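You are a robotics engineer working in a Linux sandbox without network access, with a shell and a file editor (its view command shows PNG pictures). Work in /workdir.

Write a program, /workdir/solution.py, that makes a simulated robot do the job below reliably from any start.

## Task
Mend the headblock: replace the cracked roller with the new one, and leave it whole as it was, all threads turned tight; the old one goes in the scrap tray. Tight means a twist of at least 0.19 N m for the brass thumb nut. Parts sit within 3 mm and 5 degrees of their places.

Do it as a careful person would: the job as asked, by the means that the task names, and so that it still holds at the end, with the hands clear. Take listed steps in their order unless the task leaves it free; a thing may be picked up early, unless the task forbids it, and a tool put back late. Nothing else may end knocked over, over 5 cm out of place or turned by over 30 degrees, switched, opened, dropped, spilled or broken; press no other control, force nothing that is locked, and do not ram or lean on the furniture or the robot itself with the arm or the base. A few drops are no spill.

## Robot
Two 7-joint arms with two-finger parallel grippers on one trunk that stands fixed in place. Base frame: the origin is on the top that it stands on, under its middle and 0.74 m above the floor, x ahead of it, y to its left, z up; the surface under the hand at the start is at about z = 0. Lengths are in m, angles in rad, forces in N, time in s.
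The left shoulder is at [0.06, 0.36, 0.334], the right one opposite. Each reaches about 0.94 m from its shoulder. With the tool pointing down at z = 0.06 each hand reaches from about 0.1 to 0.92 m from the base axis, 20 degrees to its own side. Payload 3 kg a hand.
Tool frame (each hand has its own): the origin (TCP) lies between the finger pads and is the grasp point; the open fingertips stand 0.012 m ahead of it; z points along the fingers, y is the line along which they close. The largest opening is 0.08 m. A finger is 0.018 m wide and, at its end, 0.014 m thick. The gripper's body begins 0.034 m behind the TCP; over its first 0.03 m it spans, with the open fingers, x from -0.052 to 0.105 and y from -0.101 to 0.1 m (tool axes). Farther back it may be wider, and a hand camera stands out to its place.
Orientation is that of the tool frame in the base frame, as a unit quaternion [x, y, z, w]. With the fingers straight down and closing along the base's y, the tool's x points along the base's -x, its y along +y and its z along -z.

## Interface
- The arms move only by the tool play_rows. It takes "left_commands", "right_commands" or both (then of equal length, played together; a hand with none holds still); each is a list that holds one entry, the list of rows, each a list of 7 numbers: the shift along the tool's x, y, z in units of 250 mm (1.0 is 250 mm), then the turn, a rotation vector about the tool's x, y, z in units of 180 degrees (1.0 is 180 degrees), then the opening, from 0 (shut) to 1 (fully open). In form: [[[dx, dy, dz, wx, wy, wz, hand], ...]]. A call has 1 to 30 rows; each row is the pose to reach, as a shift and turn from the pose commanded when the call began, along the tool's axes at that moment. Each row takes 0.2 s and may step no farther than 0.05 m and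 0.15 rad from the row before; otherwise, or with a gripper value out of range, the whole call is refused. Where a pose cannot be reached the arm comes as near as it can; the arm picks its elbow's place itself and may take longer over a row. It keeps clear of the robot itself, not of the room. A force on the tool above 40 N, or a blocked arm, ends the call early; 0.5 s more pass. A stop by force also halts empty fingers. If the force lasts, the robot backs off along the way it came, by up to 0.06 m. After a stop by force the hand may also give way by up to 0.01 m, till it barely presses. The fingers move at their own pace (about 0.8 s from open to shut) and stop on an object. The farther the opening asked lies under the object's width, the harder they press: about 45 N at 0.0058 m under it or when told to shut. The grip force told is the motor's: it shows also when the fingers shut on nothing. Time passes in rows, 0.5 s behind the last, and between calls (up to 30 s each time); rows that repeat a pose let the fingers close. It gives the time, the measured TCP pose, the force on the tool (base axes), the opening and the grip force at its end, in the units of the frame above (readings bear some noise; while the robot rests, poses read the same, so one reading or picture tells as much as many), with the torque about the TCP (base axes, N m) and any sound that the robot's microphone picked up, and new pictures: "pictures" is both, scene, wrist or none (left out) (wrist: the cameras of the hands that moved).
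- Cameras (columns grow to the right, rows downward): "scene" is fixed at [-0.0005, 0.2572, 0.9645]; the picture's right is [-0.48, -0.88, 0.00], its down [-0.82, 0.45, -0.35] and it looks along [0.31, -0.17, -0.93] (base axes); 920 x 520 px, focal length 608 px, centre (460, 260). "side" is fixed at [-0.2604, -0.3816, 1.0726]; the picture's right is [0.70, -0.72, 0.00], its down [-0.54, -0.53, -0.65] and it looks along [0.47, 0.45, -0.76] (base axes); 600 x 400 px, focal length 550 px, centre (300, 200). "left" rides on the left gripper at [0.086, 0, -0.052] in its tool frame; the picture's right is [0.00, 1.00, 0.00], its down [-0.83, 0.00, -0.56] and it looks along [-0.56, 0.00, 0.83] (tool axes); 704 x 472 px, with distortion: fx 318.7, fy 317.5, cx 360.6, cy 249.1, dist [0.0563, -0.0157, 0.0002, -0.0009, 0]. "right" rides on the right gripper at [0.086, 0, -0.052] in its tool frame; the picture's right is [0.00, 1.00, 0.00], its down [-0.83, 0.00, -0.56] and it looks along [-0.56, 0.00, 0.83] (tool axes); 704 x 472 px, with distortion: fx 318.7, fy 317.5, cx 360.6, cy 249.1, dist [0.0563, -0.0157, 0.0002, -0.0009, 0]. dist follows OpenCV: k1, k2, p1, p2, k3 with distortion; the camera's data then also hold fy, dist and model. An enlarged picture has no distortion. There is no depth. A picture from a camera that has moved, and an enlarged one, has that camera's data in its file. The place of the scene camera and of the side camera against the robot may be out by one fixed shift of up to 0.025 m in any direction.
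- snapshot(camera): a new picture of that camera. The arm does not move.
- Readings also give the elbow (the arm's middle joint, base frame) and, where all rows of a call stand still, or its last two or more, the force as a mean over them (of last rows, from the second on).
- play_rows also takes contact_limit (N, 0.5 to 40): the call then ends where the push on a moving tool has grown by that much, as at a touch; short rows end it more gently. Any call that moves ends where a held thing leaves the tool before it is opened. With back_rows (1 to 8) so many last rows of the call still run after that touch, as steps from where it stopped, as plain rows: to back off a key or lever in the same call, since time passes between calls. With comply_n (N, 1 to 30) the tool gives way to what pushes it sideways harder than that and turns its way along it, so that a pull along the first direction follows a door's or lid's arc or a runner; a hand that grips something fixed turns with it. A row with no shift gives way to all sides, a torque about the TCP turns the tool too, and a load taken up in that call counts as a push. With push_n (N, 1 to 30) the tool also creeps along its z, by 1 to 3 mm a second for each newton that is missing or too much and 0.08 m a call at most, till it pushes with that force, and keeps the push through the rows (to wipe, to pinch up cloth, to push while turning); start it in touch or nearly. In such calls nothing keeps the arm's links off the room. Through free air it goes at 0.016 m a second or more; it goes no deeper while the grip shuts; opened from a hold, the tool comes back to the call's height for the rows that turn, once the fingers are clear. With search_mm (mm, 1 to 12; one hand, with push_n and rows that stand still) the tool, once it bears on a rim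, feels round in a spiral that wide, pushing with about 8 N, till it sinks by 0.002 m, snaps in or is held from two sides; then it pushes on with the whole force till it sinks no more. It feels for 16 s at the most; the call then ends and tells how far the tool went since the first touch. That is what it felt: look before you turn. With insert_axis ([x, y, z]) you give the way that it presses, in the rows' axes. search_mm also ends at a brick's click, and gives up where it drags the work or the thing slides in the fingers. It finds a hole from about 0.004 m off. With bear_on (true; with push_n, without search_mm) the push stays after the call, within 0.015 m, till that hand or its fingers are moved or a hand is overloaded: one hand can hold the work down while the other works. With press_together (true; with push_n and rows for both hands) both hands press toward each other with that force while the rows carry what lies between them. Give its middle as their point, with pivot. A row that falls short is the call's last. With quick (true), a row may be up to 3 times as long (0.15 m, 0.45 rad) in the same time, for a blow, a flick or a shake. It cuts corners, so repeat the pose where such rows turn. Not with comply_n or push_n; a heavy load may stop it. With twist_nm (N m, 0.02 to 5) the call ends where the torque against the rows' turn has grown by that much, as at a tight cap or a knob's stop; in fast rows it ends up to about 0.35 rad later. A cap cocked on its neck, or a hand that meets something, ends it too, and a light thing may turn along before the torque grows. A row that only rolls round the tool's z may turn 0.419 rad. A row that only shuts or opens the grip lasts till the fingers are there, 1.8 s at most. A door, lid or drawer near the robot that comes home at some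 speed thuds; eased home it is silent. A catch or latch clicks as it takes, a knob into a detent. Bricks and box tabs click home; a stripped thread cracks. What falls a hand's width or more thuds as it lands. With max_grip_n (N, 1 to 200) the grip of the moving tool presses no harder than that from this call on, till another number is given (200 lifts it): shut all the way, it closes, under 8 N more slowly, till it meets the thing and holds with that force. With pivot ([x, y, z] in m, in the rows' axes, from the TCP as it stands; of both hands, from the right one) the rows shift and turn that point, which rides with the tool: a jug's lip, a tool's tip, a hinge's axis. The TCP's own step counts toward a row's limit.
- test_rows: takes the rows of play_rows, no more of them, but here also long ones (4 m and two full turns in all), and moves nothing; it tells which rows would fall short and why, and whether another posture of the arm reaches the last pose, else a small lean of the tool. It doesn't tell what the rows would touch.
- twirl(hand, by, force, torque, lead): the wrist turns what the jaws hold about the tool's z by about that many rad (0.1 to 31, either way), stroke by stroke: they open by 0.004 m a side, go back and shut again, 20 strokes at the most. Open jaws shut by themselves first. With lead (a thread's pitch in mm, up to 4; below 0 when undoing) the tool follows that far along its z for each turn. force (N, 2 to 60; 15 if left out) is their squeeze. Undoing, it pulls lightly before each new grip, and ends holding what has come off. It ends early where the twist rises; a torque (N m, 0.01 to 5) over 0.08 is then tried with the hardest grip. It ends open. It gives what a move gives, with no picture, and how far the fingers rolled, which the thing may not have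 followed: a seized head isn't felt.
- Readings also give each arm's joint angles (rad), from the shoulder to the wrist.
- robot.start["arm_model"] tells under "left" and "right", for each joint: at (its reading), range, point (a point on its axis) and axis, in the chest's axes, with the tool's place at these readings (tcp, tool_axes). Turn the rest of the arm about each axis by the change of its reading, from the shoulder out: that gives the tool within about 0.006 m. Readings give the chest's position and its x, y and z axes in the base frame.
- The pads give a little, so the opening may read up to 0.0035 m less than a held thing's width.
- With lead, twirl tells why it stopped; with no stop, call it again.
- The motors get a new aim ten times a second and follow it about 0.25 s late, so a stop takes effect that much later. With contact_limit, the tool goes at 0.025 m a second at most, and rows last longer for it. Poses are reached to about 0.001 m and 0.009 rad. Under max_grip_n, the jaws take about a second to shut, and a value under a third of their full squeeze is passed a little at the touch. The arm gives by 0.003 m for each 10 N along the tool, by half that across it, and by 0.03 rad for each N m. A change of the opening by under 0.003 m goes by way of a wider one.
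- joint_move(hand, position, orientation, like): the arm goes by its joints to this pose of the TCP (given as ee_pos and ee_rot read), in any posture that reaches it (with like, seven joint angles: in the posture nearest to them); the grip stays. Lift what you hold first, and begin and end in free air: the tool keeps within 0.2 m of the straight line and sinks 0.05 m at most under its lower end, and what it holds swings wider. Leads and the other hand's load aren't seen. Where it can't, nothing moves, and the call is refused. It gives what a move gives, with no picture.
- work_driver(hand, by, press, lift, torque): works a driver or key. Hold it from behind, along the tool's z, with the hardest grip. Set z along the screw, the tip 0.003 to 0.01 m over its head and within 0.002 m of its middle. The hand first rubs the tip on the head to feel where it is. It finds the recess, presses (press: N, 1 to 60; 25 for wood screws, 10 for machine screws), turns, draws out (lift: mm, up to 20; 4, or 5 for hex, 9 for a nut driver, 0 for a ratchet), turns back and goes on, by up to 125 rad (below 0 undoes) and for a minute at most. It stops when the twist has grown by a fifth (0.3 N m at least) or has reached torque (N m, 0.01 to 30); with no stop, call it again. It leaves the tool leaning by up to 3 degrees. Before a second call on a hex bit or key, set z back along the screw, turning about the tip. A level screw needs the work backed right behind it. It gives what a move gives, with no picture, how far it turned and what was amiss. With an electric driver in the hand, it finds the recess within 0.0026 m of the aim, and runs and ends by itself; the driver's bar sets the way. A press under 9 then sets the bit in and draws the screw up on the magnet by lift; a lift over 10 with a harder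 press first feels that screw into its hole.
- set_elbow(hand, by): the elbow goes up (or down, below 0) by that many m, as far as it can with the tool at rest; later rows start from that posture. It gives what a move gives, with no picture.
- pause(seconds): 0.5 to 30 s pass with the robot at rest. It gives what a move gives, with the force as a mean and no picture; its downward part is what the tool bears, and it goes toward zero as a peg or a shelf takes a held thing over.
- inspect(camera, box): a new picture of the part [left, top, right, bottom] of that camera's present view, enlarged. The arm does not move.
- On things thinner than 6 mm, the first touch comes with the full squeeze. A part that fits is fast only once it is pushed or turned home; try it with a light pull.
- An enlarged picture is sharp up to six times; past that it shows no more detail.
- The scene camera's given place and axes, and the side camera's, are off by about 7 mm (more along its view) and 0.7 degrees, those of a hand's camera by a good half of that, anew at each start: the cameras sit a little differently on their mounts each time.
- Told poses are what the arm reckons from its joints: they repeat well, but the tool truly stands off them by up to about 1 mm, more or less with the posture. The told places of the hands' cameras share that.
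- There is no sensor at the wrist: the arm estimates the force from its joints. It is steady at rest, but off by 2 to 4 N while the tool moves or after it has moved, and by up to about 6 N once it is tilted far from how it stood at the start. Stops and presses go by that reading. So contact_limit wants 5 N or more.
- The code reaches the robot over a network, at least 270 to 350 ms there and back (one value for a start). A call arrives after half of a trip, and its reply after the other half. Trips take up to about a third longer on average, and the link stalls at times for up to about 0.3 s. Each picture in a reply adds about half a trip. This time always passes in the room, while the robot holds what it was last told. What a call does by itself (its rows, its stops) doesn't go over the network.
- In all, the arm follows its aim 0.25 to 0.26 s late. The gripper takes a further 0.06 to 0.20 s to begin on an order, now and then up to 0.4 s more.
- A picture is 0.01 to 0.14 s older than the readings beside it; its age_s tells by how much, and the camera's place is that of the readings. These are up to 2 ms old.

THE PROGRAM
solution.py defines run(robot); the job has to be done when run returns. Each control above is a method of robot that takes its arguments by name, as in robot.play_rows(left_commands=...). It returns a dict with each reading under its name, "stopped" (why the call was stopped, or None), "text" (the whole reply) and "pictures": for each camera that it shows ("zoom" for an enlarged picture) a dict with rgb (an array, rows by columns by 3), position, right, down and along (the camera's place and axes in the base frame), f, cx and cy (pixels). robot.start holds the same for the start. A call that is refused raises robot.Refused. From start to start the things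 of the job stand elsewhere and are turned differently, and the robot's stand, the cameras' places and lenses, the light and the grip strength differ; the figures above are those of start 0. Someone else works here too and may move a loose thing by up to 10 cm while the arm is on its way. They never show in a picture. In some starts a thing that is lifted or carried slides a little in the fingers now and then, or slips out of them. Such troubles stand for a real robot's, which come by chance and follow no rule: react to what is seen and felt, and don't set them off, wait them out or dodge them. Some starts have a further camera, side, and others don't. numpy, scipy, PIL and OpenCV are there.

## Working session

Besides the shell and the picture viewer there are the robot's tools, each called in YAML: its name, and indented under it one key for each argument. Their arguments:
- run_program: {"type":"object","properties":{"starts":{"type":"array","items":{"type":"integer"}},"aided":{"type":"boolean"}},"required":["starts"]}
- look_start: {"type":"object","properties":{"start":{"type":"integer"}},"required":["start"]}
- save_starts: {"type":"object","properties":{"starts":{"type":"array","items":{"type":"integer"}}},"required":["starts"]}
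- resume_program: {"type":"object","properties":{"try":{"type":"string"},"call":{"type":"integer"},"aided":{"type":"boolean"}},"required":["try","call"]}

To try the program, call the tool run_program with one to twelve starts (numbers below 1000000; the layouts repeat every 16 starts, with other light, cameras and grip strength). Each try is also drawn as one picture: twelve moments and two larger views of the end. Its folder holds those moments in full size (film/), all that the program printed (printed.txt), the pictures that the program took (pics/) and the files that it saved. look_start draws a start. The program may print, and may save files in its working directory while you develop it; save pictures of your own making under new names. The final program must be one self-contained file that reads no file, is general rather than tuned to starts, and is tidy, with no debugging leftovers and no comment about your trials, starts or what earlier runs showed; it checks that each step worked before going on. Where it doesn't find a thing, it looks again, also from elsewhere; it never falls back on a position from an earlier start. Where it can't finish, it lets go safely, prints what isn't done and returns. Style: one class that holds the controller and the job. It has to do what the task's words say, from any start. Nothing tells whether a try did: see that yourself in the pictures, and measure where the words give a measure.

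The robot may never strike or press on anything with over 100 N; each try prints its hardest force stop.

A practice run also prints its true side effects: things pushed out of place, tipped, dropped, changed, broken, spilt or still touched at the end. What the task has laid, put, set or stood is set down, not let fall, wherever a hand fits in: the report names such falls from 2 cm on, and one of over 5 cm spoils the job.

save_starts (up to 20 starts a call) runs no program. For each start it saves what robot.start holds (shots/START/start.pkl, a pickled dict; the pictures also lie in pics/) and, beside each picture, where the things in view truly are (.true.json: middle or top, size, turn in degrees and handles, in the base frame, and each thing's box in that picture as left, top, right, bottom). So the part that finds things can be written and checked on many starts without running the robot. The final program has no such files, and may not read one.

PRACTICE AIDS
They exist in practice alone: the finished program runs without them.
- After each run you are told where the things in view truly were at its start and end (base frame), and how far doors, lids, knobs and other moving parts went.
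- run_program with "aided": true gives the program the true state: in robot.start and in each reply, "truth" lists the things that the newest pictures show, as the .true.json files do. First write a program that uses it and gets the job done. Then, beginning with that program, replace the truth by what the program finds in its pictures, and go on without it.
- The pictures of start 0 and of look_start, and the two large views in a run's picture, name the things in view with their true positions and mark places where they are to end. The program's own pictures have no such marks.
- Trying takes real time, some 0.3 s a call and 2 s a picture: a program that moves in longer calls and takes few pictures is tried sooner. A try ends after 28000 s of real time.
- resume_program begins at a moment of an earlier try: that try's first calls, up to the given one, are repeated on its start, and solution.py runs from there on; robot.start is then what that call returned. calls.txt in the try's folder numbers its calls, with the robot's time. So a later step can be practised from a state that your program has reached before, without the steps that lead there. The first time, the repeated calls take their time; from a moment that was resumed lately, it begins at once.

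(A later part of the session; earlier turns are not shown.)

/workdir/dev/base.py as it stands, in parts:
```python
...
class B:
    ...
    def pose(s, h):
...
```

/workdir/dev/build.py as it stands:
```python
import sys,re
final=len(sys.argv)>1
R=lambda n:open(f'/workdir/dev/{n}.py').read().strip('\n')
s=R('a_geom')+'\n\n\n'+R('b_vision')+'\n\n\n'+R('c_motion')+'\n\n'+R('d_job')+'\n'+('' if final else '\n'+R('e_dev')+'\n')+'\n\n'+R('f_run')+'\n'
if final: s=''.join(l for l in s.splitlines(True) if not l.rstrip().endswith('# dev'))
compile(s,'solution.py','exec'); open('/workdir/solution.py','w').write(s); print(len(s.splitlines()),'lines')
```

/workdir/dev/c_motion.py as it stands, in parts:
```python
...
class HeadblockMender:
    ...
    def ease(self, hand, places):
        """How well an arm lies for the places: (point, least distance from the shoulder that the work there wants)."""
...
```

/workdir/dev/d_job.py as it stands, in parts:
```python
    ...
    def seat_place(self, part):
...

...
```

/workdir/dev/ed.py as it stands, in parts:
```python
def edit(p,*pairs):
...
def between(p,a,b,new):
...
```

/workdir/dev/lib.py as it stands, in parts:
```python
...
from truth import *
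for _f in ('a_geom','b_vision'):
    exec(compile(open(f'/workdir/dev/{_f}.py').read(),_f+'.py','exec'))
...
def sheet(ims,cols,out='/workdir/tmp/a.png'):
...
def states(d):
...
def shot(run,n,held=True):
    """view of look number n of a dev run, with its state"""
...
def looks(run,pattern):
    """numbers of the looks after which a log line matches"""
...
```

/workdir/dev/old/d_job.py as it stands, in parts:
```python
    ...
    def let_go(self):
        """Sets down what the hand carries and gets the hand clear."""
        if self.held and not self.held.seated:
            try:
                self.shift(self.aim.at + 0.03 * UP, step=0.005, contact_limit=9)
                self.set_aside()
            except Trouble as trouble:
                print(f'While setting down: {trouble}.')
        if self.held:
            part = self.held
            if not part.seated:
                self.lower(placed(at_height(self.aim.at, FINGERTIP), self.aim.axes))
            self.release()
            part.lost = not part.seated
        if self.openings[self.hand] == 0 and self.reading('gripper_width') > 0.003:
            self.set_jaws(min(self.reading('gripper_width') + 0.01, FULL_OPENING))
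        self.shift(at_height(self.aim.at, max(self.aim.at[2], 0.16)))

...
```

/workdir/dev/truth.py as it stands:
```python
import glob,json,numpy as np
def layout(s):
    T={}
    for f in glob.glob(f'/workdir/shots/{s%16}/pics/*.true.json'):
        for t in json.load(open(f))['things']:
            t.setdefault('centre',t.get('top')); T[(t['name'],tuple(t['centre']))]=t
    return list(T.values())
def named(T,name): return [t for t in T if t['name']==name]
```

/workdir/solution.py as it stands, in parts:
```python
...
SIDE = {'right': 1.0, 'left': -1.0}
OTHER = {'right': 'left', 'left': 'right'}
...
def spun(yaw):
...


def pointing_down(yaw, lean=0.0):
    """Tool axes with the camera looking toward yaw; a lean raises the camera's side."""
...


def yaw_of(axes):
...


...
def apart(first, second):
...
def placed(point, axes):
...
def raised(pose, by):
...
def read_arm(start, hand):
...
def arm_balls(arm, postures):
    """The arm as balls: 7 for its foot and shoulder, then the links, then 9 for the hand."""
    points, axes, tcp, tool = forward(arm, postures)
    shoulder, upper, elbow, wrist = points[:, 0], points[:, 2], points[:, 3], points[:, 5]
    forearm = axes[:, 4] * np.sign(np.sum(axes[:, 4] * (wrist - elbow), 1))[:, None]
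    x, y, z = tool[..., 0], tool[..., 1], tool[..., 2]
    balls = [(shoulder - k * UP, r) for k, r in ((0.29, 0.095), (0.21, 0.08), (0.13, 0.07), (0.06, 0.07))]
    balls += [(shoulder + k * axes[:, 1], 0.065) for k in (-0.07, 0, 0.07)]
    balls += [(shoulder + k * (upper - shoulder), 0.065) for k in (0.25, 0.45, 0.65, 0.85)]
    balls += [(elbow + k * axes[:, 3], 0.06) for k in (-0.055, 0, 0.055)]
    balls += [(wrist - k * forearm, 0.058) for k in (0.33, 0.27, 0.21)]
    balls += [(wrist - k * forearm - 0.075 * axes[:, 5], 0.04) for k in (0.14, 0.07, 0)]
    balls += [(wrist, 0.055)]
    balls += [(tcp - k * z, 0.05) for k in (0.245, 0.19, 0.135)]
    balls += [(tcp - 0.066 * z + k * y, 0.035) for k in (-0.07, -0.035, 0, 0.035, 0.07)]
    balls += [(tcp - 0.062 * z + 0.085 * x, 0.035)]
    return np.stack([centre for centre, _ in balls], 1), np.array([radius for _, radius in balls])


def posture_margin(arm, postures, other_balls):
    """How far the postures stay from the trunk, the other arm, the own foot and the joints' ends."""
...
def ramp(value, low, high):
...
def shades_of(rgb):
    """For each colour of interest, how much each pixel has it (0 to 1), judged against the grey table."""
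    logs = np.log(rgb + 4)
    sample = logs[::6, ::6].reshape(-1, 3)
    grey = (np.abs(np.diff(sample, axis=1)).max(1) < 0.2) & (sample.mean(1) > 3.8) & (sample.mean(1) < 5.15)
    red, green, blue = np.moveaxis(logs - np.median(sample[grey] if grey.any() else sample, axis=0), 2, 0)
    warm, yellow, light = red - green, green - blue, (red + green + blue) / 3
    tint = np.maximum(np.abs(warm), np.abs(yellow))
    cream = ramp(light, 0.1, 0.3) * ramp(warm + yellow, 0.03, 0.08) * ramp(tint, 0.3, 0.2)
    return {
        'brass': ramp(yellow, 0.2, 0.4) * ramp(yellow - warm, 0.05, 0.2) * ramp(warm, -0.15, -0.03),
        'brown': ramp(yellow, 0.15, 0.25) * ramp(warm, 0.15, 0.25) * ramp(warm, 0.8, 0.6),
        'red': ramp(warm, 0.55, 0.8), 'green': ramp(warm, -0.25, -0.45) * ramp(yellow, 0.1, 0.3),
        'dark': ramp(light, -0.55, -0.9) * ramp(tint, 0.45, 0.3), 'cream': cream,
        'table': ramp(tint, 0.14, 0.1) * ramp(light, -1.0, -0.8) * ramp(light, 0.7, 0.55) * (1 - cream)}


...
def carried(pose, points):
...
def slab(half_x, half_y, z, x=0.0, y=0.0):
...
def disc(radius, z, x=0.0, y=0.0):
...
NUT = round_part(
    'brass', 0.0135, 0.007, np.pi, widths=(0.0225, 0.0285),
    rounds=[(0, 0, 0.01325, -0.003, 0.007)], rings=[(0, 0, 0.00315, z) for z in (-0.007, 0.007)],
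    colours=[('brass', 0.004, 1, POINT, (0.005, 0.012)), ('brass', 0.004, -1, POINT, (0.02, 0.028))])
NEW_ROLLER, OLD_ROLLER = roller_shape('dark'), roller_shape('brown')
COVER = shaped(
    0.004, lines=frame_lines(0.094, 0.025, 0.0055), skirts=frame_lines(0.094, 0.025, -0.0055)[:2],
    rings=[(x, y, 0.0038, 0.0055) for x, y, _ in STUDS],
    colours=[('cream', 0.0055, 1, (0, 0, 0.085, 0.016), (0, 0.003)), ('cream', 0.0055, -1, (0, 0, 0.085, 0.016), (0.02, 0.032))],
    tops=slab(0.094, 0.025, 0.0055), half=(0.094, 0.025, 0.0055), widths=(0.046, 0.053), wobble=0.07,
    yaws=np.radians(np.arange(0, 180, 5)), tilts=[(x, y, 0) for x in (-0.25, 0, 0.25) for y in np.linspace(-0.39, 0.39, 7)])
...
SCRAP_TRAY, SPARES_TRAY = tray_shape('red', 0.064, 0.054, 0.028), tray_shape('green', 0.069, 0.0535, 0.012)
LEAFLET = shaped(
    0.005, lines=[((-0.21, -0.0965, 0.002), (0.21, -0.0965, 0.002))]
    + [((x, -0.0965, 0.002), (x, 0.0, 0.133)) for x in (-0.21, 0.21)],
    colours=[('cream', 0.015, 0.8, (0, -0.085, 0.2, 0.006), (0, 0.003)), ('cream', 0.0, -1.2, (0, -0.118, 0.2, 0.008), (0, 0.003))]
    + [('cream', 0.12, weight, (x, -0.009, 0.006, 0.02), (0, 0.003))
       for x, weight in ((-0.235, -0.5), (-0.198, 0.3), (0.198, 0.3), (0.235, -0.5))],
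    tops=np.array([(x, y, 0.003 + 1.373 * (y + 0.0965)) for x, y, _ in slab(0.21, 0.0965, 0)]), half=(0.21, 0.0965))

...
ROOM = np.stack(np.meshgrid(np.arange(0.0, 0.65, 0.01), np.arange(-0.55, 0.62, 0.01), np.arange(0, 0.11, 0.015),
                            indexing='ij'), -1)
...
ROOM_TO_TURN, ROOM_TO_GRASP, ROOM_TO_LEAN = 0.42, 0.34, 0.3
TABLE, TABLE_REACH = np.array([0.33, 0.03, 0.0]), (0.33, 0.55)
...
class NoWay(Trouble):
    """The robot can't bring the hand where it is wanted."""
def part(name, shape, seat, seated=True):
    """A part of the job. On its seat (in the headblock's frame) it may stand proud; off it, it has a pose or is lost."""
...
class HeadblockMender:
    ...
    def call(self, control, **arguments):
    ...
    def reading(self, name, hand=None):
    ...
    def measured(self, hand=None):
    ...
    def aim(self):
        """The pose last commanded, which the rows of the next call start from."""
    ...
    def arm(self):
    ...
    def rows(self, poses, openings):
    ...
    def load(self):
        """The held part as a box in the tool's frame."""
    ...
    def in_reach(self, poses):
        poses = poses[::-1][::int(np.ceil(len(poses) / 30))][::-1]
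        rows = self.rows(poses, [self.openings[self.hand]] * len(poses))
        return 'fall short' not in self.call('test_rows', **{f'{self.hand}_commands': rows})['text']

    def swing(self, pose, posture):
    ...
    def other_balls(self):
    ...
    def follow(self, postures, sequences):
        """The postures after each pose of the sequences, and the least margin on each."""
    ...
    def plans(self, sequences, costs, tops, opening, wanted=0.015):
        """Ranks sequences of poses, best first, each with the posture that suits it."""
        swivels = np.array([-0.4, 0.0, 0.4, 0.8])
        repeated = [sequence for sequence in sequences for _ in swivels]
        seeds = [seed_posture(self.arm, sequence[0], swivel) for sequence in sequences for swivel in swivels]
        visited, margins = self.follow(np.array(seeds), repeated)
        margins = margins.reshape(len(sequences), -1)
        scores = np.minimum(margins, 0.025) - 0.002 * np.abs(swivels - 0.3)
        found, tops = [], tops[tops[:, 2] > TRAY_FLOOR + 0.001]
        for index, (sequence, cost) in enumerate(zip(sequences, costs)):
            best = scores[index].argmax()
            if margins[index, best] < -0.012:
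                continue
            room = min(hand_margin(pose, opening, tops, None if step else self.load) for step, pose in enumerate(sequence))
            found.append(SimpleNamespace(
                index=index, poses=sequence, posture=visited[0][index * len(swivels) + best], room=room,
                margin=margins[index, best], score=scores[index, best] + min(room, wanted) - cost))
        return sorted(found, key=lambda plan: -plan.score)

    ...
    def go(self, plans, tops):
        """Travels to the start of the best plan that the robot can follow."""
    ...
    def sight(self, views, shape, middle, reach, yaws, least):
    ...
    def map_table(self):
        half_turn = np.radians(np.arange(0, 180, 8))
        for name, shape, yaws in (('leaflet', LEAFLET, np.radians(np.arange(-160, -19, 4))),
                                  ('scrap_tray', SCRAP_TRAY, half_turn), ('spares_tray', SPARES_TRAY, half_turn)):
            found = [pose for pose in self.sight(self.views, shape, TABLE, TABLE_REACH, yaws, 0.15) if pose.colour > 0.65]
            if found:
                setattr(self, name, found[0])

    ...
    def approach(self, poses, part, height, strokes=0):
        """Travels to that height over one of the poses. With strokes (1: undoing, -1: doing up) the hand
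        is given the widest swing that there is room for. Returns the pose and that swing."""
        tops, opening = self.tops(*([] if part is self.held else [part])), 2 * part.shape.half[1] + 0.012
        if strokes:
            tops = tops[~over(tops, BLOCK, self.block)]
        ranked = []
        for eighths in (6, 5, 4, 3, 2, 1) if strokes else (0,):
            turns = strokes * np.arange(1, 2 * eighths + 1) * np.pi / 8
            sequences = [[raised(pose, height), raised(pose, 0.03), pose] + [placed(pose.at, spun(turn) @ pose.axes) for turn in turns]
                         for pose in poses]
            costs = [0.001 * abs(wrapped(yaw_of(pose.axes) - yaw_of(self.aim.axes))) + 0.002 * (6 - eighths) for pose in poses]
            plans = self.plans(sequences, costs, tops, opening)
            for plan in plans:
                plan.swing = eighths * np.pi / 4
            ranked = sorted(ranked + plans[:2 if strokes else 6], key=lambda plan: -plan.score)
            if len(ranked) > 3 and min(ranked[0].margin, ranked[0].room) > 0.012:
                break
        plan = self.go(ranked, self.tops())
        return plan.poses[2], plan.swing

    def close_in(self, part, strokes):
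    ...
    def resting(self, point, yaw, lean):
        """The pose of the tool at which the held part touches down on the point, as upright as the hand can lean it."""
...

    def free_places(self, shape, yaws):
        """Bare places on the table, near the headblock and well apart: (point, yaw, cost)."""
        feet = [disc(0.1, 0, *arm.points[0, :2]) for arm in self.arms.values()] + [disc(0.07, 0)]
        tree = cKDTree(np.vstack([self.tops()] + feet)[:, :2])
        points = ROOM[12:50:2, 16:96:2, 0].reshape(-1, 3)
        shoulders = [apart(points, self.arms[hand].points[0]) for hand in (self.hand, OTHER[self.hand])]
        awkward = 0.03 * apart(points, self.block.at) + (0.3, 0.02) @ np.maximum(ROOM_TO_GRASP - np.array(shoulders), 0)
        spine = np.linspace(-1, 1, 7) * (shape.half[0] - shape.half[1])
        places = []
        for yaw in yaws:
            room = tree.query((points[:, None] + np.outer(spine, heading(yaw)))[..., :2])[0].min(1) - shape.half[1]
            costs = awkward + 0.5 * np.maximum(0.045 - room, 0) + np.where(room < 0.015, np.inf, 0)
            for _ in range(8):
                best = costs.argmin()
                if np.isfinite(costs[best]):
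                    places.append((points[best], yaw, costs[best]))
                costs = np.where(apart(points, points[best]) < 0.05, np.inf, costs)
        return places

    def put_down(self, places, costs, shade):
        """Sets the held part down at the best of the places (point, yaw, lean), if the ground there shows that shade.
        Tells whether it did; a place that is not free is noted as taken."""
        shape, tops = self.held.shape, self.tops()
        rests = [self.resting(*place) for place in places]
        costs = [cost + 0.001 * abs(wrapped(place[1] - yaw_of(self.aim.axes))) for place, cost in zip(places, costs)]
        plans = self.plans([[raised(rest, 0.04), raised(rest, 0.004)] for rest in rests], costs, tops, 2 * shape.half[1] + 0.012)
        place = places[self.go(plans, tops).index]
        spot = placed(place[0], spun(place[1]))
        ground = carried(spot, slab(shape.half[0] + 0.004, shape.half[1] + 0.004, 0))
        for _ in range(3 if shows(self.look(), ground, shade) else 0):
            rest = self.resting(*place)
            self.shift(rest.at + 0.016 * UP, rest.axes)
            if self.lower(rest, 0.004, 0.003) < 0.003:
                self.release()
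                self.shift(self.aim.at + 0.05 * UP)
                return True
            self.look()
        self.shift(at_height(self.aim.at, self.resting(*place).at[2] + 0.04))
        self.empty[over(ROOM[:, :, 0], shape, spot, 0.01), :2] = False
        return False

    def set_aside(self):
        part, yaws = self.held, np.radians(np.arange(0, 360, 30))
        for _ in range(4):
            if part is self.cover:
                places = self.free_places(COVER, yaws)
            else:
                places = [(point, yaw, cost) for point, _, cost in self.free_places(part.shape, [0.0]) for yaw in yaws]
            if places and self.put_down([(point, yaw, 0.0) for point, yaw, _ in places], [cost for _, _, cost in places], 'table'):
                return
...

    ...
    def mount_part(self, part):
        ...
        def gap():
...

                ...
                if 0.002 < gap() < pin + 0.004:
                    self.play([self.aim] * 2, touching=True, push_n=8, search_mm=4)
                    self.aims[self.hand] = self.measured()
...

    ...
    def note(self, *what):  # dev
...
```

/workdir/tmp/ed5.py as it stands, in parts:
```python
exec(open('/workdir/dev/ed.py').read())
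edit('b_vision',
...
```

View /workdir/tmp/a.png

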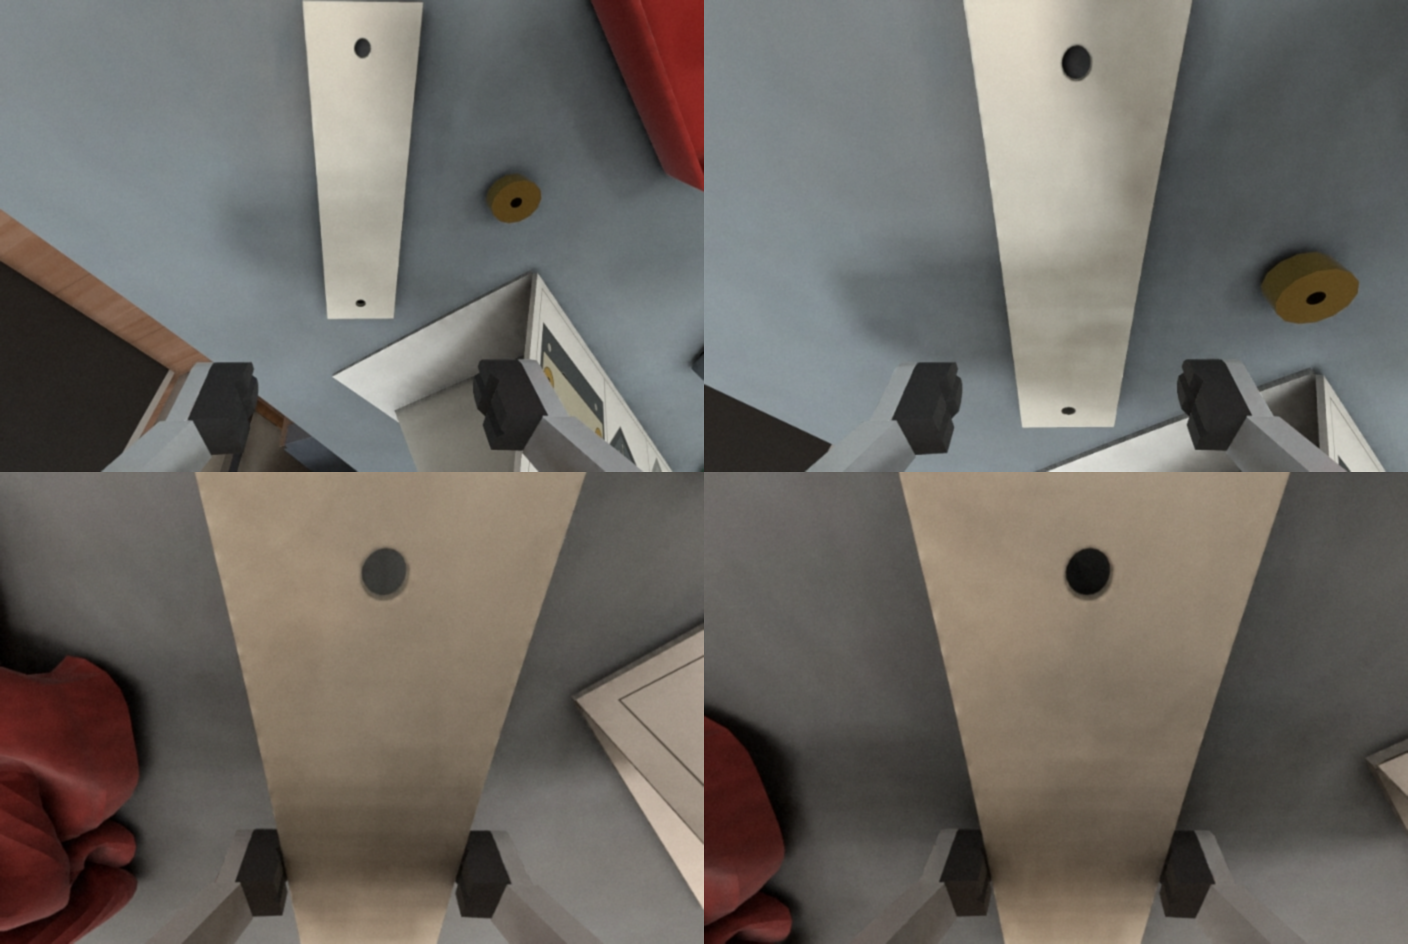

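```bash
cd /workdir && cat > dev/x1.py <<'E'

def run(robot):
    m=HeadblockMender.__new__(HeadblockMender)
    import pickle
    st=pickle.load(open('/workdir/shots/6/start.pkl','rb'))
    m.robot=robot; m.state=robot.start; m.hand='right'
    m.arms={h:read_arm(st,h) for h in SIDE}
    m.aims={h:m.measured(h) for h in SIDE}; m.openings={h:0.043 for h in SIDE}; m.held=None; m.doubt={h:1 for h in SIDE}
    print(m.aim.at, np.degrees(yaw_of(m.aim.axes)), m.reading('joint angles'), m.reading('joint angles','left'))
    for z in (0.0725,0.0785,0.19):
      for sgn in (1,-1):
        y0=yaw_of(m.aim.axes)
        poses=[placed([0.1396,0.1799,z],pointing_down(y0+sgn*k*np.radians(10))) for k in range(30 if sgn>0 else 12)]
        r=robot.test_rows(right_commands=m.rows(poses,[0.043]*len(poses)))
        v,_=m.follow(m.reading('joint angles'),[poses])
        print(z,sgn,r['text'][:600])
        print(np.round([posture_margin(m.arm,p,m.other_balls())[0]*1e3 for p in v]))
E
python3 - <<'E'
s=open('/workdir/solution.py').read()
open('/workdir/solution.py','w').write(s+open('/workdir/dev/x1.py').read())
E
```

```text
(no output)
```

resume_program:
  try: "021_start6"
  call: 31

```text
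start 6: the program ran to its end; ended at 52 s after 6 calls; force stops 0; side effects: none; picture: runs/023_start6/film.png
truly, at the start (base frame, m): headblock middle [0.165, 0.107, 0.035], turned -70.0 degrees; new roller middle [0.288, 0.086, 0.01], turned 168.0 degrees; head cover middle [0.165, 0.107, 0.053], turned -70.0 degrees; brass thumb nut middle [0.138, 0.18, 0.065], turned -70.0 degrees; brass thumb nut middle [0.191, 0.033, 0.065], turned -70.0 degrees; cracked roller middle [0.166, 0.069, 0.034], turned -70.0 degrees; scrap tray top [0.285, -0.171, 0.004], turned -78.0 degrees; headblock leaflet middle [0.533, 0.051, 0.133], turned -110.0 degrees; green tile block middle [0.56, 0.41, 0.048], turned 89.0 degrees; green tour shirt middle [0.343, 0.541, 0.032], its own corners (two of the hem, then the upper outer ends) [[0.264, 0.537, 0.001], [0.336, 0.545, 0.001], [0.392, 0.443, 0.001], [0.288, 0.618, 0.001]], the middle of its top edge [0.427, 0.519, 0.005], 20% lying open; step two key middle [0.485, 0.739, 0.123], slid to -0.0 (shut 0.0, open 0.003); step three key middle [0.527, 0.739, 0.123], slid to -0.0 (shut 0.0, open 0.003); step one key middle [0.443, 0.739, 0.123], slid to -0.0 (shut 0.0, open 0.003); step four key middle [0.569, 0.739, 0.123], slid to -0.0 (shut 0.0, open 0.003); step five key middle [0.611, 0.739, 0.123], slid to -0.0 (shut 0.0, open 0.003); step six key middle [0.653, 0.739, 0.123], slid to -0.0 (shut 0.0, open 0.003)
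truly, at the end (base frame, m): headblock middle [0.165, 0.107, 0.035], turned -70.0 degrees; new roller middle [0.288, 0.086, 0.01], turned 168.0 degrees; head cover middle [0.165, 0.107, 0.053], turned -70.0 degrees; brass thumb nut middle [0.138, 0.18, 0.065], turned -70.0 degrees; brass thumb nut middle [0.191, 0.033, 0.065], turned -70.0 degrees; cracked roller middle [0.166, 0.069, 0.034], turned -70.0 degrees; scrap tray top [0.285, -0.171, 0.004], turned -78.0 degrees; green spares tray middle [0.277, 0.326, 0.006], turned -67.0 degrees; headblock leaflet middle [0.533, 0.051, 0.133], turned -110.0 degrees; step four key middle [0.569, 0.739, 0.123], slid to -0.0 (shut 0.0, open 0.003); scrap tray middle [0.285, -0.171, 0.014], turned -78.0 degrees; step five key middle [0.611, 0.739, 0.123], slid to -0.0 (shut 0.0, open 0.003); step three key middle [0.527, 0.739, 0.123], slid to -0.0 (shut 0.0, open 0.003); step six key middle [0.653, 0.739, 0.123], slid to -0.0 (shut 0.0, open 0.003); step two key middle [0.485, 0.739, 0.123], slid to -0.0 (shut 0.0, open 0.003); step seven key middle [0.695, 0.739, 0.123], slid to -0.0 (shut 0.0, open 0.003)
truly, parts that move: step two key slides from 0 (shut) to 3 (open) mm: -0 at the start, -0 to -0 on the way, -0 at the end; step three key slides from 0 (shut) to 3 (open) mm: -0 at the start, -0 to -0 on the way, -0 at the end; step one key slides from 0 (shut) to 3 (open) mm: -0 at the start, -0 to -0 on the way, -0 at the end; step four key slides from 0 (shut) to 3 (open) mm: -0 at the start, -0 to -0 on the way, -0 at the end; step five key slides from 0 (shut) to 3 (open) mm: -0 at the start, -0 to -0 on the way, -0 at the end; step six key slides from 0 (shut) to 3 (open) mm: -0 at the start, -0 to -0 on the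 way, -0 at the end; step seven key slides from 0 (shut) to 3 (open) mm: -0 at the start, -0 to -0 on the way, -0 at the end
[0.1397 0.1795 0.1922] -22.485139027224402 [ 1.337  0.185  0.087  2.227 -0.024  0.726  1.833] [ 0.567 -0.096 -0.833  1.749 -0.073  1.45  -0.805]
0.0725 1 right hand would fall short: row 4, 5, 6, 7, 8, 9, 10, 11, 12, 13, 14, 15, 16, 17, 18, 19, 20, 21, 22, 23, 24, 25, 26, 27, 28, 29, 30 (row 4: the arm would meet the robot's body; short by 0.0 m and 0.175 rad; no clear posture reaches the last pose from here; it does with the tool turned by [0.017, 0.262, 0.0] rad about the base axes)
[33. 32. 24. 17. 13. 13. 16. 22. 30. 40. 46. 54. 54. 54. 54. 54. 54. 54.
 43. 32. 24. 17. 13. 13. 16. 22. 30. 37. 23. 12.]
0.0725 -1 right hand would fall short: row 3, 4, 5, 6, 7, 8, 9, 10, 11, 12 (row 3: the arm would meet the robot's body; short by 0.0 m and 0.07 rad; no clear posture reaches the last pose from here; it does with the tool turned by [0.175, 0.192, 0.0] rad about the base axes)
[ 33.  12.   0. -30. -68. -68. -38. -60. -59. -59. -59. -59.]
0.0785 1 right hand would fall short: row 4, 5, 6, 7, 8, 9, 10, 11, 12, 13, 14, 15, 16, 17, 18, 19, 20, 21, 22, 23, 24, 25, 26, 27, 28, 29, 30 (row 4: the arm would meet the robot's body; short by 0.0 m and 0.175 rad; no clear posture reaches the last pose from here; it does with the tool turned by [0.017, 0.262, 0.0] rad about the base axes)
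[33. 33. 24. 18. 14. 14. 17. 22. 30. 40. 48. 54. 54. 54. 54. 54. 54. 54.
 43. 33. 24. 18. 14. 14. 17. 22. 30. 37. 24. 13.]
0.0785 -1 right hand would fall short: row 3, 4, 5, 6, 7, 8, 9, 10, 11, 12 (row 3: the arm would meet the robot's body; short by 0.0 m and 0.07 rad; no clear posture reaches the last pose from here; it does with the tool turned by [0.175, 0.192, 0.0] rad about the base axes)
[ 33.  12.   0. -30. -66. -69. -38. -59. -59. -58. -58. -58.]
0.19 1 every row is in reach
[27. 32. 33. 28. 24. 23. 26. 26. 28. 33. 39. 40. 41. 42. 43. 43. 44. 45.
 46. 43. 34. 27. 24. 23. 26. 26. 28. 33. 35. 23.]
0.19 -1 right hand would fall short: row 6, 7, 8, 9, 10, 11, 12 (row 6: the arm would meet the robot's body; short by 0.0 m and 0.14 rad; another posture of the arm reaches the last pose)
[ 27.  14.   0.  -3. -58. -42. -45. -56. -59. -59. -59. -59.]
```

```bash
cd /workdir && cat dev/ed.py && cat > /tmp/ed1.py <<'E'
exec(open('/workdir/dev/ed.py').read())
edit('a_geom',("((0.29, 0.095), (0.21, 0.08), (0.13, 0.07), (0.06, 0.07))","((0.29, 0.105), (0.21, 0.1), (0.13, 0.075), (0.06, 0.07))"))
edit('b_vision',
("""    cream = ramp(light, 0.1, 0.3) * ramp(warm + yellow, 0.03, 0.08) * ramp(tint, 0.3, 0.2)
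""","""    glare = ramp(rgb.max(2), 225, 245)
    cream = ramp(light, 0.1, 0.3) * np.maximum(ramp(warm + yellow, 0.03, 0.08), glare) * ramp(tint, 0.3, 0.2)
"""),
("tops=np.array([(x, y, 0.003 + 1.373 * (y + 0.0965)) for x, y, _ in slab(0.21, 0.0965, 0)])",
 "tops=np.array([(x, y, min(0.16 + 1.373 * y, 0.28)) for x, y, _ in slab(0.225, 0.112, 0)])"))
edit('d_job',
("""        for name, shape, yaws in (('leaflet', LEAFLET, np.radians(np.arange(-160, -19, 4))),
                                  ('scrap_tray', SCRAP_TRAY, half_turn), ('spares_tray', SPARES_TRAY, half_turn)):
            found = [pose for pose in self.sight(self.views, shape, TABLE, TABLE_REACH, yaws, 0.15) if pose.colour > 0.65]
""","""        for name, shape, yaws, colour in (('leaflet', LEAFLET, np.radians(np.arange(-160, -19, 4)), 0.3),
                                          ('scrap_tray', SCRAP_TRAY, half_turn, 0.65), ('spares_tray', SPARES_TRAY, half_turn, 0.65)):
            found = [pose for pose in self.sight(self.views, shape, TABLE, TABLE_REACH, yaws, 0.15) if pose.colour > colour]
"""),
("""            if len(ranked) > 3 and min(ranked[0].margin, ranked[0].room) > 0.012:
                break
        plan = self.go(ranked, self.tops())
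        return plan.poses[2], plan.swing
""","""            if eighths < 2 or len(ranked) > 3 and min(ranked[0].margin, ranked[0].room) > 0.012:
                with suppress(NoWay):
                    plan = self.go(ranked, self.tops())
                    return plan.poses[2], plan.swing
                ranked = []
        raise NoWay(f'the arm finds no way to the {part.name}')
"""),
("push_n=8, search_mm=4","push_n=6, search_mm=4"))
between('d_job','    def free_places(','    def put_down(','''    def free_places(self, shape):
        """Bare places on the table near the headblock, with room for the hand: (point, yaw, cost)."""
        feet = [disc(0.1, 0.1, *arm.points[0, :2]) for arm in self.arms.values()] + [disc(0.07, 0.1)]
        tops = np.vstack([self.tops()] + feet)
        things, tall_things = cKDTree(tops[:, :2]), cKDTree(tops[tops[:, 2] > 0.035, :2])
        points = ROOM[12:50:2, 16:96:2, 0].reshape(-1, 3)
        shoulders = [apart(points, self.arms[hand].points[0]) for hand in (self.hand, OTHER[self.hand])]
        awkward = 0.03 * apart(points, self.block.at) + (0.2, 0.02) @ np.maximum(ROOM_TO_GRASP - np.array(shoulders), 0)
        spine = [(share * (shape.half[0] - shape.half[1]), 0, 0) for share in np.linspace(-1, 1, 7)]
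        spine += [(0, side * 0.02, 0) for side in (-1, 1)]
        body = [(0, -0.06, 0), (0, 0, 0), (0, 0.06, 0), (-0.06, 0, 0)]
        places = []
        for yaw in np.radians(np.arange(0, 360, 30)):
            room, hand_room = (tree.query((points[:, None] + offsets @ spun(yaw).T)[..., :2])[0].min(1) - radius
                               for tree, offsets, radius in ((things, spine, shape.half[1]), (tall_things, body, 0.055)))
            costs = awkward + 0.5 * np.maximum(0.03 - room, 0) + 0.5 * np.maximum(0.02 - hand_room, 0)
            costs[room < 0.008] = np.inf
            for _ in range(8):
                best = costs.argmin()
                if np.isfinite(costs[best]):
                    places.append((points[best], yaw, costs[best]))
                costs[apart(points, points[best]) < 0.05] = np.inf
        return places

''')
edit('d_job',("""        part, yaws = self.held, np.radians(np.arange(0, 360, 30))
        for _ in range(4):
            if part is self.cover:
                places = self.free_places(COVER, yaws)
            else:
                places = [(point, yaw, cost) for point, _, cost in self.free_places(part.shape, [0.0]) for yaw in yaws]
""","""        part = self.held
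        for _ in range(4):
            places = self.free_places(part.shape)
"""))
edit('c_motion',("score=scores[index, best] + min(room, wanted) - cost))","score=scores[index, best] + min(room, wanted) + 2 * min(room, 0) - cost))"),
("""        return 'fall short' not in self.call('test_rows', **{f'{self.hand}_commands': rows})['text']
""","""        verdict = self.call('test_rows', **{f'{self.hand}_commands': rows})['text']
        if 'fall short' in verdict: self.note('refused', verdict[-260:])  # dev
        return 'fall short' not in verdict
"""))
E
python3 /tmp/ed1.py && python3 dev/build.py && python3 dev/undef.py
cat > dev/off.py <<'E'
# offline controller from a recorded state
exec(open('/workdir/dev/lib.py').read())
exec(compile(open('/workdir/solution.py').read(),'solution.py','exec'))
def mender(run,n,layout=None):
    S=states('/workdir/runs/'+run); st=[s for s in S if s['shot']==n][0]
    m=HeadblockMender.__new__(HeadblockMender); m.__dict__.update(st)
    m.empty=np.unpackbits(st['empty'])[:ROOM[...,0].size].reshape(ROOM.shape[:3]).astype(bool)
    lay=int(run.split('start')[1])%16
    start=pickle.load(open(f'/workdir/shots/{lay}/start.pkl','rb'))
    m.arms={h:read_arm(start,h) for h in SIDE}
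    for p in m.parts: p.shape={'nut':NUT,'cover':COVER,'cracked roller':OLD_ROLLER,'new roller':NEW_ROLLER}[p.name]
    m.note=lambda *a: print(*a); m.record=lambda: None
    return m
def plot(m,extra=(),size=1.0):
    im=np.full((int(700*size),int(1100*size),3),255,np.uint8)
    px=lambda p:(int((0.58-p[1])*1000*size),int((0.66-p[0])*1000*size))
    for p in m.tops(): c=int(max(0,220-p[2]*2500)); cv2.circle(im,px(p),max(1,int(3*size)),(c,c,c),-1)
    for a in m.arms.values(): cv2.circle(im,px(a.points[0]),int(100*size),(255,0,0),1)
    for pts,col in extra: cv2.polylines(im,[np.array([px(p) for p in pts])],True,col,1)
    return im
E
cat > /tmp/x.py <<'E'
exec(open('dev/off.py').read())
ims=[]
for run in ('021_start3','021_start4','021_start9','021_start10','021_start13'):
    n=looks(run,'grip cover')[0]
    m=mender(run,n)
    if m.leaflet is None:
        m.views=[shot(run,k) for k in (1,2,3)]; m.map_table()
    t=time.time(); P=m.free_places(COVER); places=[(p,y,0.) for p,y,_ in P]; costs=[c for _,_,c in P]
    rests=[m.resting(*p) for p in places]
    plans=m.plans([[raised(r,.04),raised(r,.004)] for r in rests],costs,m.tops(),0.062)
    print(run,m.hand,len(P),time.time()-t,[(places[p.index][0][:2],round(p.room,3),round(p.margin,3),round(costs[p.index],3)) for p in plans[:3]])
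    ex=[]
    for p,col in zip(plans[:3][::-1],((0,200,0),(0,150,255),(0,0,255))):
        pl=places[p.index]; f=placed(pl[0],spun(pl[1]))
        ex.append((carried(f,[(.094,.025,0),(.094,-.025,0),(-.094,-.025,0),(-.094,.025,0)]),col))
    ex.append((carried(f,[(.052,.1,0),(.052,-.1,0),(-.052,-.1,0),(-.11,0,0),(-.052,.1,0)]),(255,0,255)))
    ims.append(plot(m,ex,.5))
sheet(ims,3)
E
python3 /tmp/x.py
```

```text
def edit(p,*pairs):
    p='/workdir/dev/'+p+'.py'; s=open(p).read()
    for a,b in pairs:
        assert s.count(a)==1,(a,s.count(a)); s=s.replace(a,b)
    open(p,'w').write(s)
def between(p,a,b,new):
    p='/workdir/dev/'+p+'.py'; s=open(p).read()
    assert s.count(a)==1,(a,s.count(a)); i=s.index(a); j=s.index(b,i+1)
    open(p,'w').write(s[:i]+new+s[j:])
1666 lines
undefined set()
no attr {'__dict__'}
unused methods {'mend', '__init__'}
unused {'run'}
021_start3 left 68 0.16117525100708008 [(array([ 0.12, -0.15]), np.float64(0.002), np.float64(0.024), np.float64(0.022)), (array([ 0.12, -0.15]), np.float64(-0.001), np.float64(0.019), np.float64(0.017)), (array([ 0.12, -0.13]), np.float64(-0.001), np.float64(0.018), np.float64(0.018))]
021_start4 left 96 0.20246672630310059 [(array([ 0.3 , -0.25]), np.float64(0.021), np.float64(0.059), np.float64(0.009)), (array([ 0.3 , -0.25]), np.float64(0.029), np.float64(0.059), np.float64(0.009)), (array([ 0.26, -0.23]), np.float64(0.028), np.float64(0.048), np.float64(0.009))]
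021_start9 left 80 0.1864948272705078 [(array([0.44, 0.25]), np.float64(0.016), np.float64(0.065), np.float64(0.011)), (array([0.44, 0.25]), np.float64(0.016), np.float64(0.067), np.float64(0.011)), (array([0.44, 0.25]), np.float64(0.025), np.float64(0.067), np.float64(0.011))]
021_start10 left 80 0.17266082763671875 [(array([ 0.44, -0.23]), np.float64(0.024), np.float64(0.156), np.float64(0.01)), (array([ 0.46, -0.23]), np.float64(0.024), np.float64(0.075), np.float64(0.011)), (array([ 0.46, -0.23]), np.float64(0.024), np.float64(0.149), np.float64(0.011))]
sight ['LEAFLET'] | [ 0.5436 -0.0165  0.0002] c1.18 q0.84 t0 | [ 0.5514 -0.1345  0.0001] c0.69 q0.45 t0 | [0.668  0.1688 0.0002] c0.65 q0.37 t0 | [ 0.6036  0.1355 -0.    ] c0.66 q0.33 t0
sight ['SCRAP_TRAY'] | [ 0.2963 -0.3109 -0.0003] c1.00 q0.87 t0 | [ 0.2963 -0.3107 -0.    ] c1.00 q0.86 t0 | [ 0.3001 -0.3256 -0.0002] c0.86 q0.35 t0 | [ 0.2895 -0.3059 -0.0002] c0.74 q0.19 t0
sight ['SPARES_TRAY'] | [0.3202 0.1701 0.    ] c1.00 q0.73 t0 | [ 0.3323  0.1587 -0.0001] c0.72 q0.22 t0 | [ 0.3874  0.3549 -0.    ] c0.42 q0.27 t0 | [0.3751 0.3414 0.    ] c0.44 q0.13 t0
021_start13 left 86 0.17165112495422363 [(array([ 0.12, -0.15]), np.float64(0.028), np.float64(0.024), np.float64(0.012)), (array([ 0.14, -0.13]), np.float64(0.012), np.float64(0.033), np.float64(0.011)), (array([ 0.16, -0.19]), np.float64(0.026), np.float64(0.032), np.float64(0.016))]
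```

View /workdir/tmp/a.png

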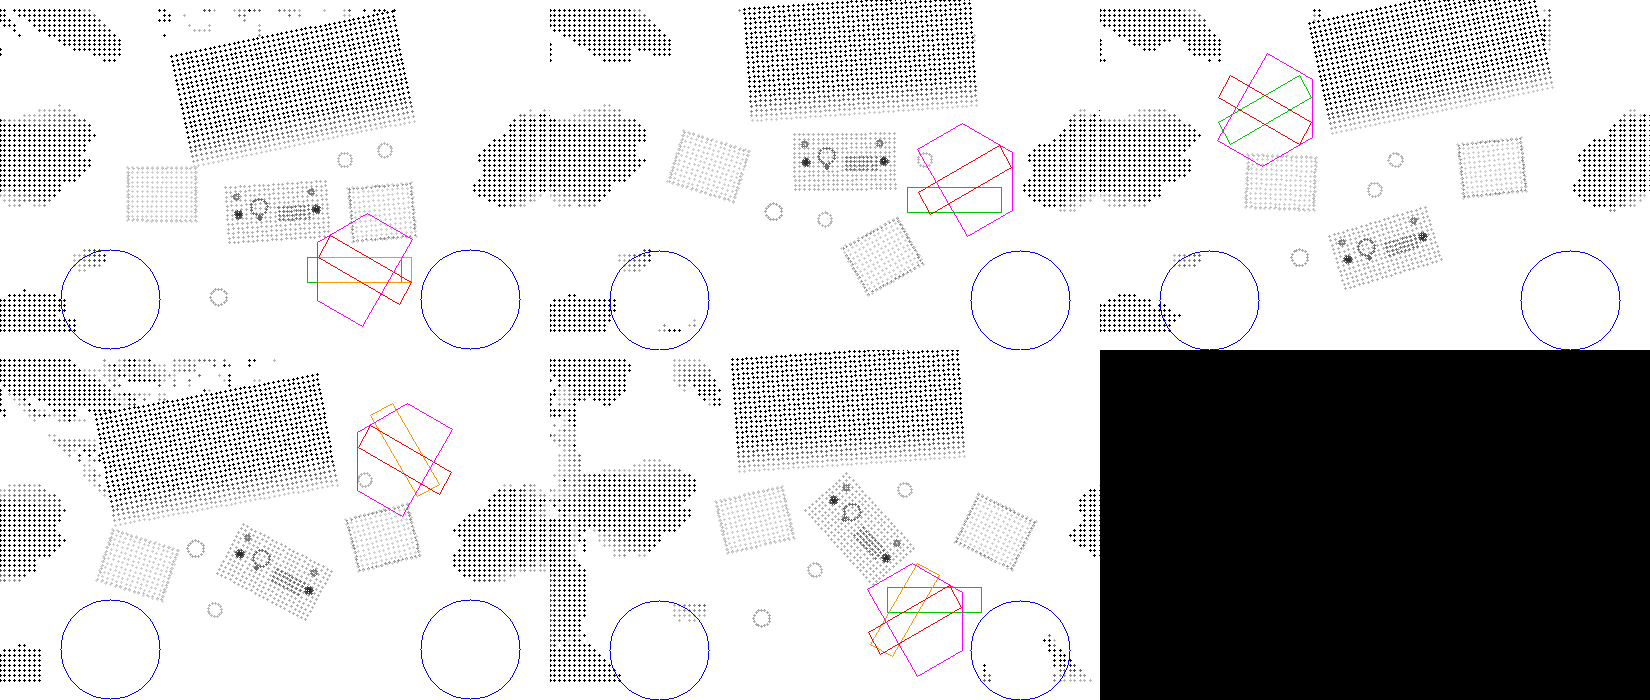

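```bash
cd /workdir && cat > /tmp/ed1.py <<'E'
exec(open('/workdir/dev/ed.py').read())
edit('d_job',("""        tops = np.vstack([self.tops()] + feet)
        things, tall""","""        tops = np.vstack([self.tops()] + feet)
        if self.cover.seated and shape is not COVER:
            for point, yaw, _ in sorted(self.free_places(COVER), key=lambda place: place[2])[:1]:
                tops = np.vstack([tops, carried(placed(point, spun(yaw)), slab(0.094, 0.045, 0.01))])
        things, tall"""),
("ROOM[12:50:2, 16:96:2, 0]","ROOM[10:54:2, 16:96:2, 0]"),
('''        """Bare places on the table near the headblock, with room for the hand: (point, yaw, cost)."""''',
 '''        """Bare places near the headblock with room for the hand: (point, yaw, cost). The best one is kept for the cover."""'''))
E
python3 /tmp/ed1.py && python3 dev/build.py && python3 dev/undef.py
cat > /tmp/x.py <<'E'
exec(open('dev/off.py').read())
ims=[]
import itertools
for run in ('021_start3','021_start4','021_start9','021_start10','021_start13','021_start6'):
    m=mender(run,9); m.note=lambda *a:None
    m.views=[shot(run,k) for k in (1,2,3)]; m.map_table()
    ex=[]
    for part in m.nuts+[m.cover]:
        if m.ease(OTHER[m.hand],[m.seat_place(part)])>m.ease(m.hand,[m.seat_place(part)]):
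            m.state[m.hand+'_joint angles']=[0.6, -0.1, -0.86, 1.75, -0.08, 1.45, -0.8]; m.hand=OTHER[m.hand]
        m.held=part; part.seated=False; m.grip=placed([0,0,0.008],pointing_down(0).T)
        P=m.free_places(part.shape); places=[(p,y,0.) for p,y,_ in P]; costs=[c for _,_,c in P]
        rests=[m.resting(*p) for p in places]
        plans=m.plans([[raised(r,.04),raised(r,.004)] for r in rests],costs,m.tops(),2*part.shape.half[1]+.012)
        print(run,m.hand,len(P),[(places[p.index][0][:2],'%.3f %.3f %.3f'%(p.room,p.margin,costs[p.index])) for p in plans[:2]])
        pl=places[plans[0].index]; f=placed(pl[0],spun(pl[1])); part.pose=raised(f,.007); m.held=None
    ex.append((carried(f,[(.052,.1,0),(.052,-.1,0),(-.052,-.1,0),(-.11,0,0),(-.052,.1,0)]),(255,0,255)))
    ims.append(plot(m,ex,.5))
sheet(ims,3)
E
python3 /tmp/x.py
```

```text
1669 lines
undefined set()
no attr {'__dict__'}
unused methods {'mend', '__init__'}
unused {'run'}
021_start3 right 96 [(array([ 0.34, -0.17]), '0.019 0.033 0.007'), (array([ 0.36, -0.25]), '0.017 0.029 0.013')]
021_start3 left 96 [(array([ 0.36, -0.25]), '0.017 0.042 0.010'), (array([ 0.32, -0.29]), '0.018 0.067 0.011')]
021_start3 left 76 [(array([ 0.1 , -0.17]), '0.018 0.018 0.020'), (array([ 0.1 , -0.15]), '0.016 0.010 0.017')]
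021_start4 right 96 [(array([ 0.24, -0.03]), '0.020 0.045 0.004'), (array([ 0.38, -0.25]), '0.029 0.033 0.008')]
021_start4 left 96 [(array([0.18, 0.05]), '0.020 0.027 0.007'), (array([ 0.24, -0.19]), '0.022 0.058 0.008')]
021_start4 left 96 [(array([ 0.32, -0.21]), '0.019 0.030 0.007'), (array([ 0.32, -0.21]), '0.019 0.124 0.007')]
021_start9 right 96 [(array([0.42, 0.21]), '0.015 0.033 0.010'), (array([0.42, 0.25]), '0.020 0.146 0.010')]
021_start9 left 96 [(array([ 0.2 , -0.17]), '0.015 0.039 0.008'), (array([ 0.2 , -0.17]), '0.014 0.039 0.008')]
021_start9 left 90 [(array([0.3 , 0.07]), '0.022 0.056 0.012'), (array([0.32, 0.01]), '0.014 0.092 0.012')]
021_start10 right 96 [(array([0.14, 0.15]), '0.033 0.027 0.007'), (array([0.12, 0.17]), '0.015 0.050 0.008')]
021_start10 left 96 [(array([ 0.12, -0.17]), '0.015 0.032 0.009'), (array([ 0.16, -0.19]), '0.014 0.032 0.010')]
021_start10 left 93 [(array([ 0.44, -0.21]), '0.024 0.131 0.010'), (array([ 0.44, -0.21]), '0.017 0.164 0.010')]
021_start13 right 96 [(array([ 0.34, -0.17]), '0.019 0.033 0.004'), (array([ 0.34, -0.17]), '0.015 0.033 0.004')]
021_start13 left 96 [(array([ 0.22, -0.19]), '0.018 0.045 0.008'), (array([ 0.4 , -0.21]), '0.016 0.152 0.009')]
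021_start13 left 96 [(array([0.18, 0.05]), '0.022 0.030 0.006'), (array([0.18, 0.05]), '0.022 0.027 0.006')]
021_start6 right 96 [(array([ 0.24, -0.05]), '0.020 0.044 0.005'), (array([ 0.24, -0.07]), '0.023 0.034 0.007')]
021_start6 right 96 [(array([0.4 , 0.33]), '0.026 0.108 0.010'), (array([0.4 , 0.33]), '0.026 0.108 0.010')]
021_start6 right 96 [(array([0.34, 0.19]), '0.018 0.131 0.006'), (array([0.36, 0.19]), '0.021 0.144 0.008')]
```

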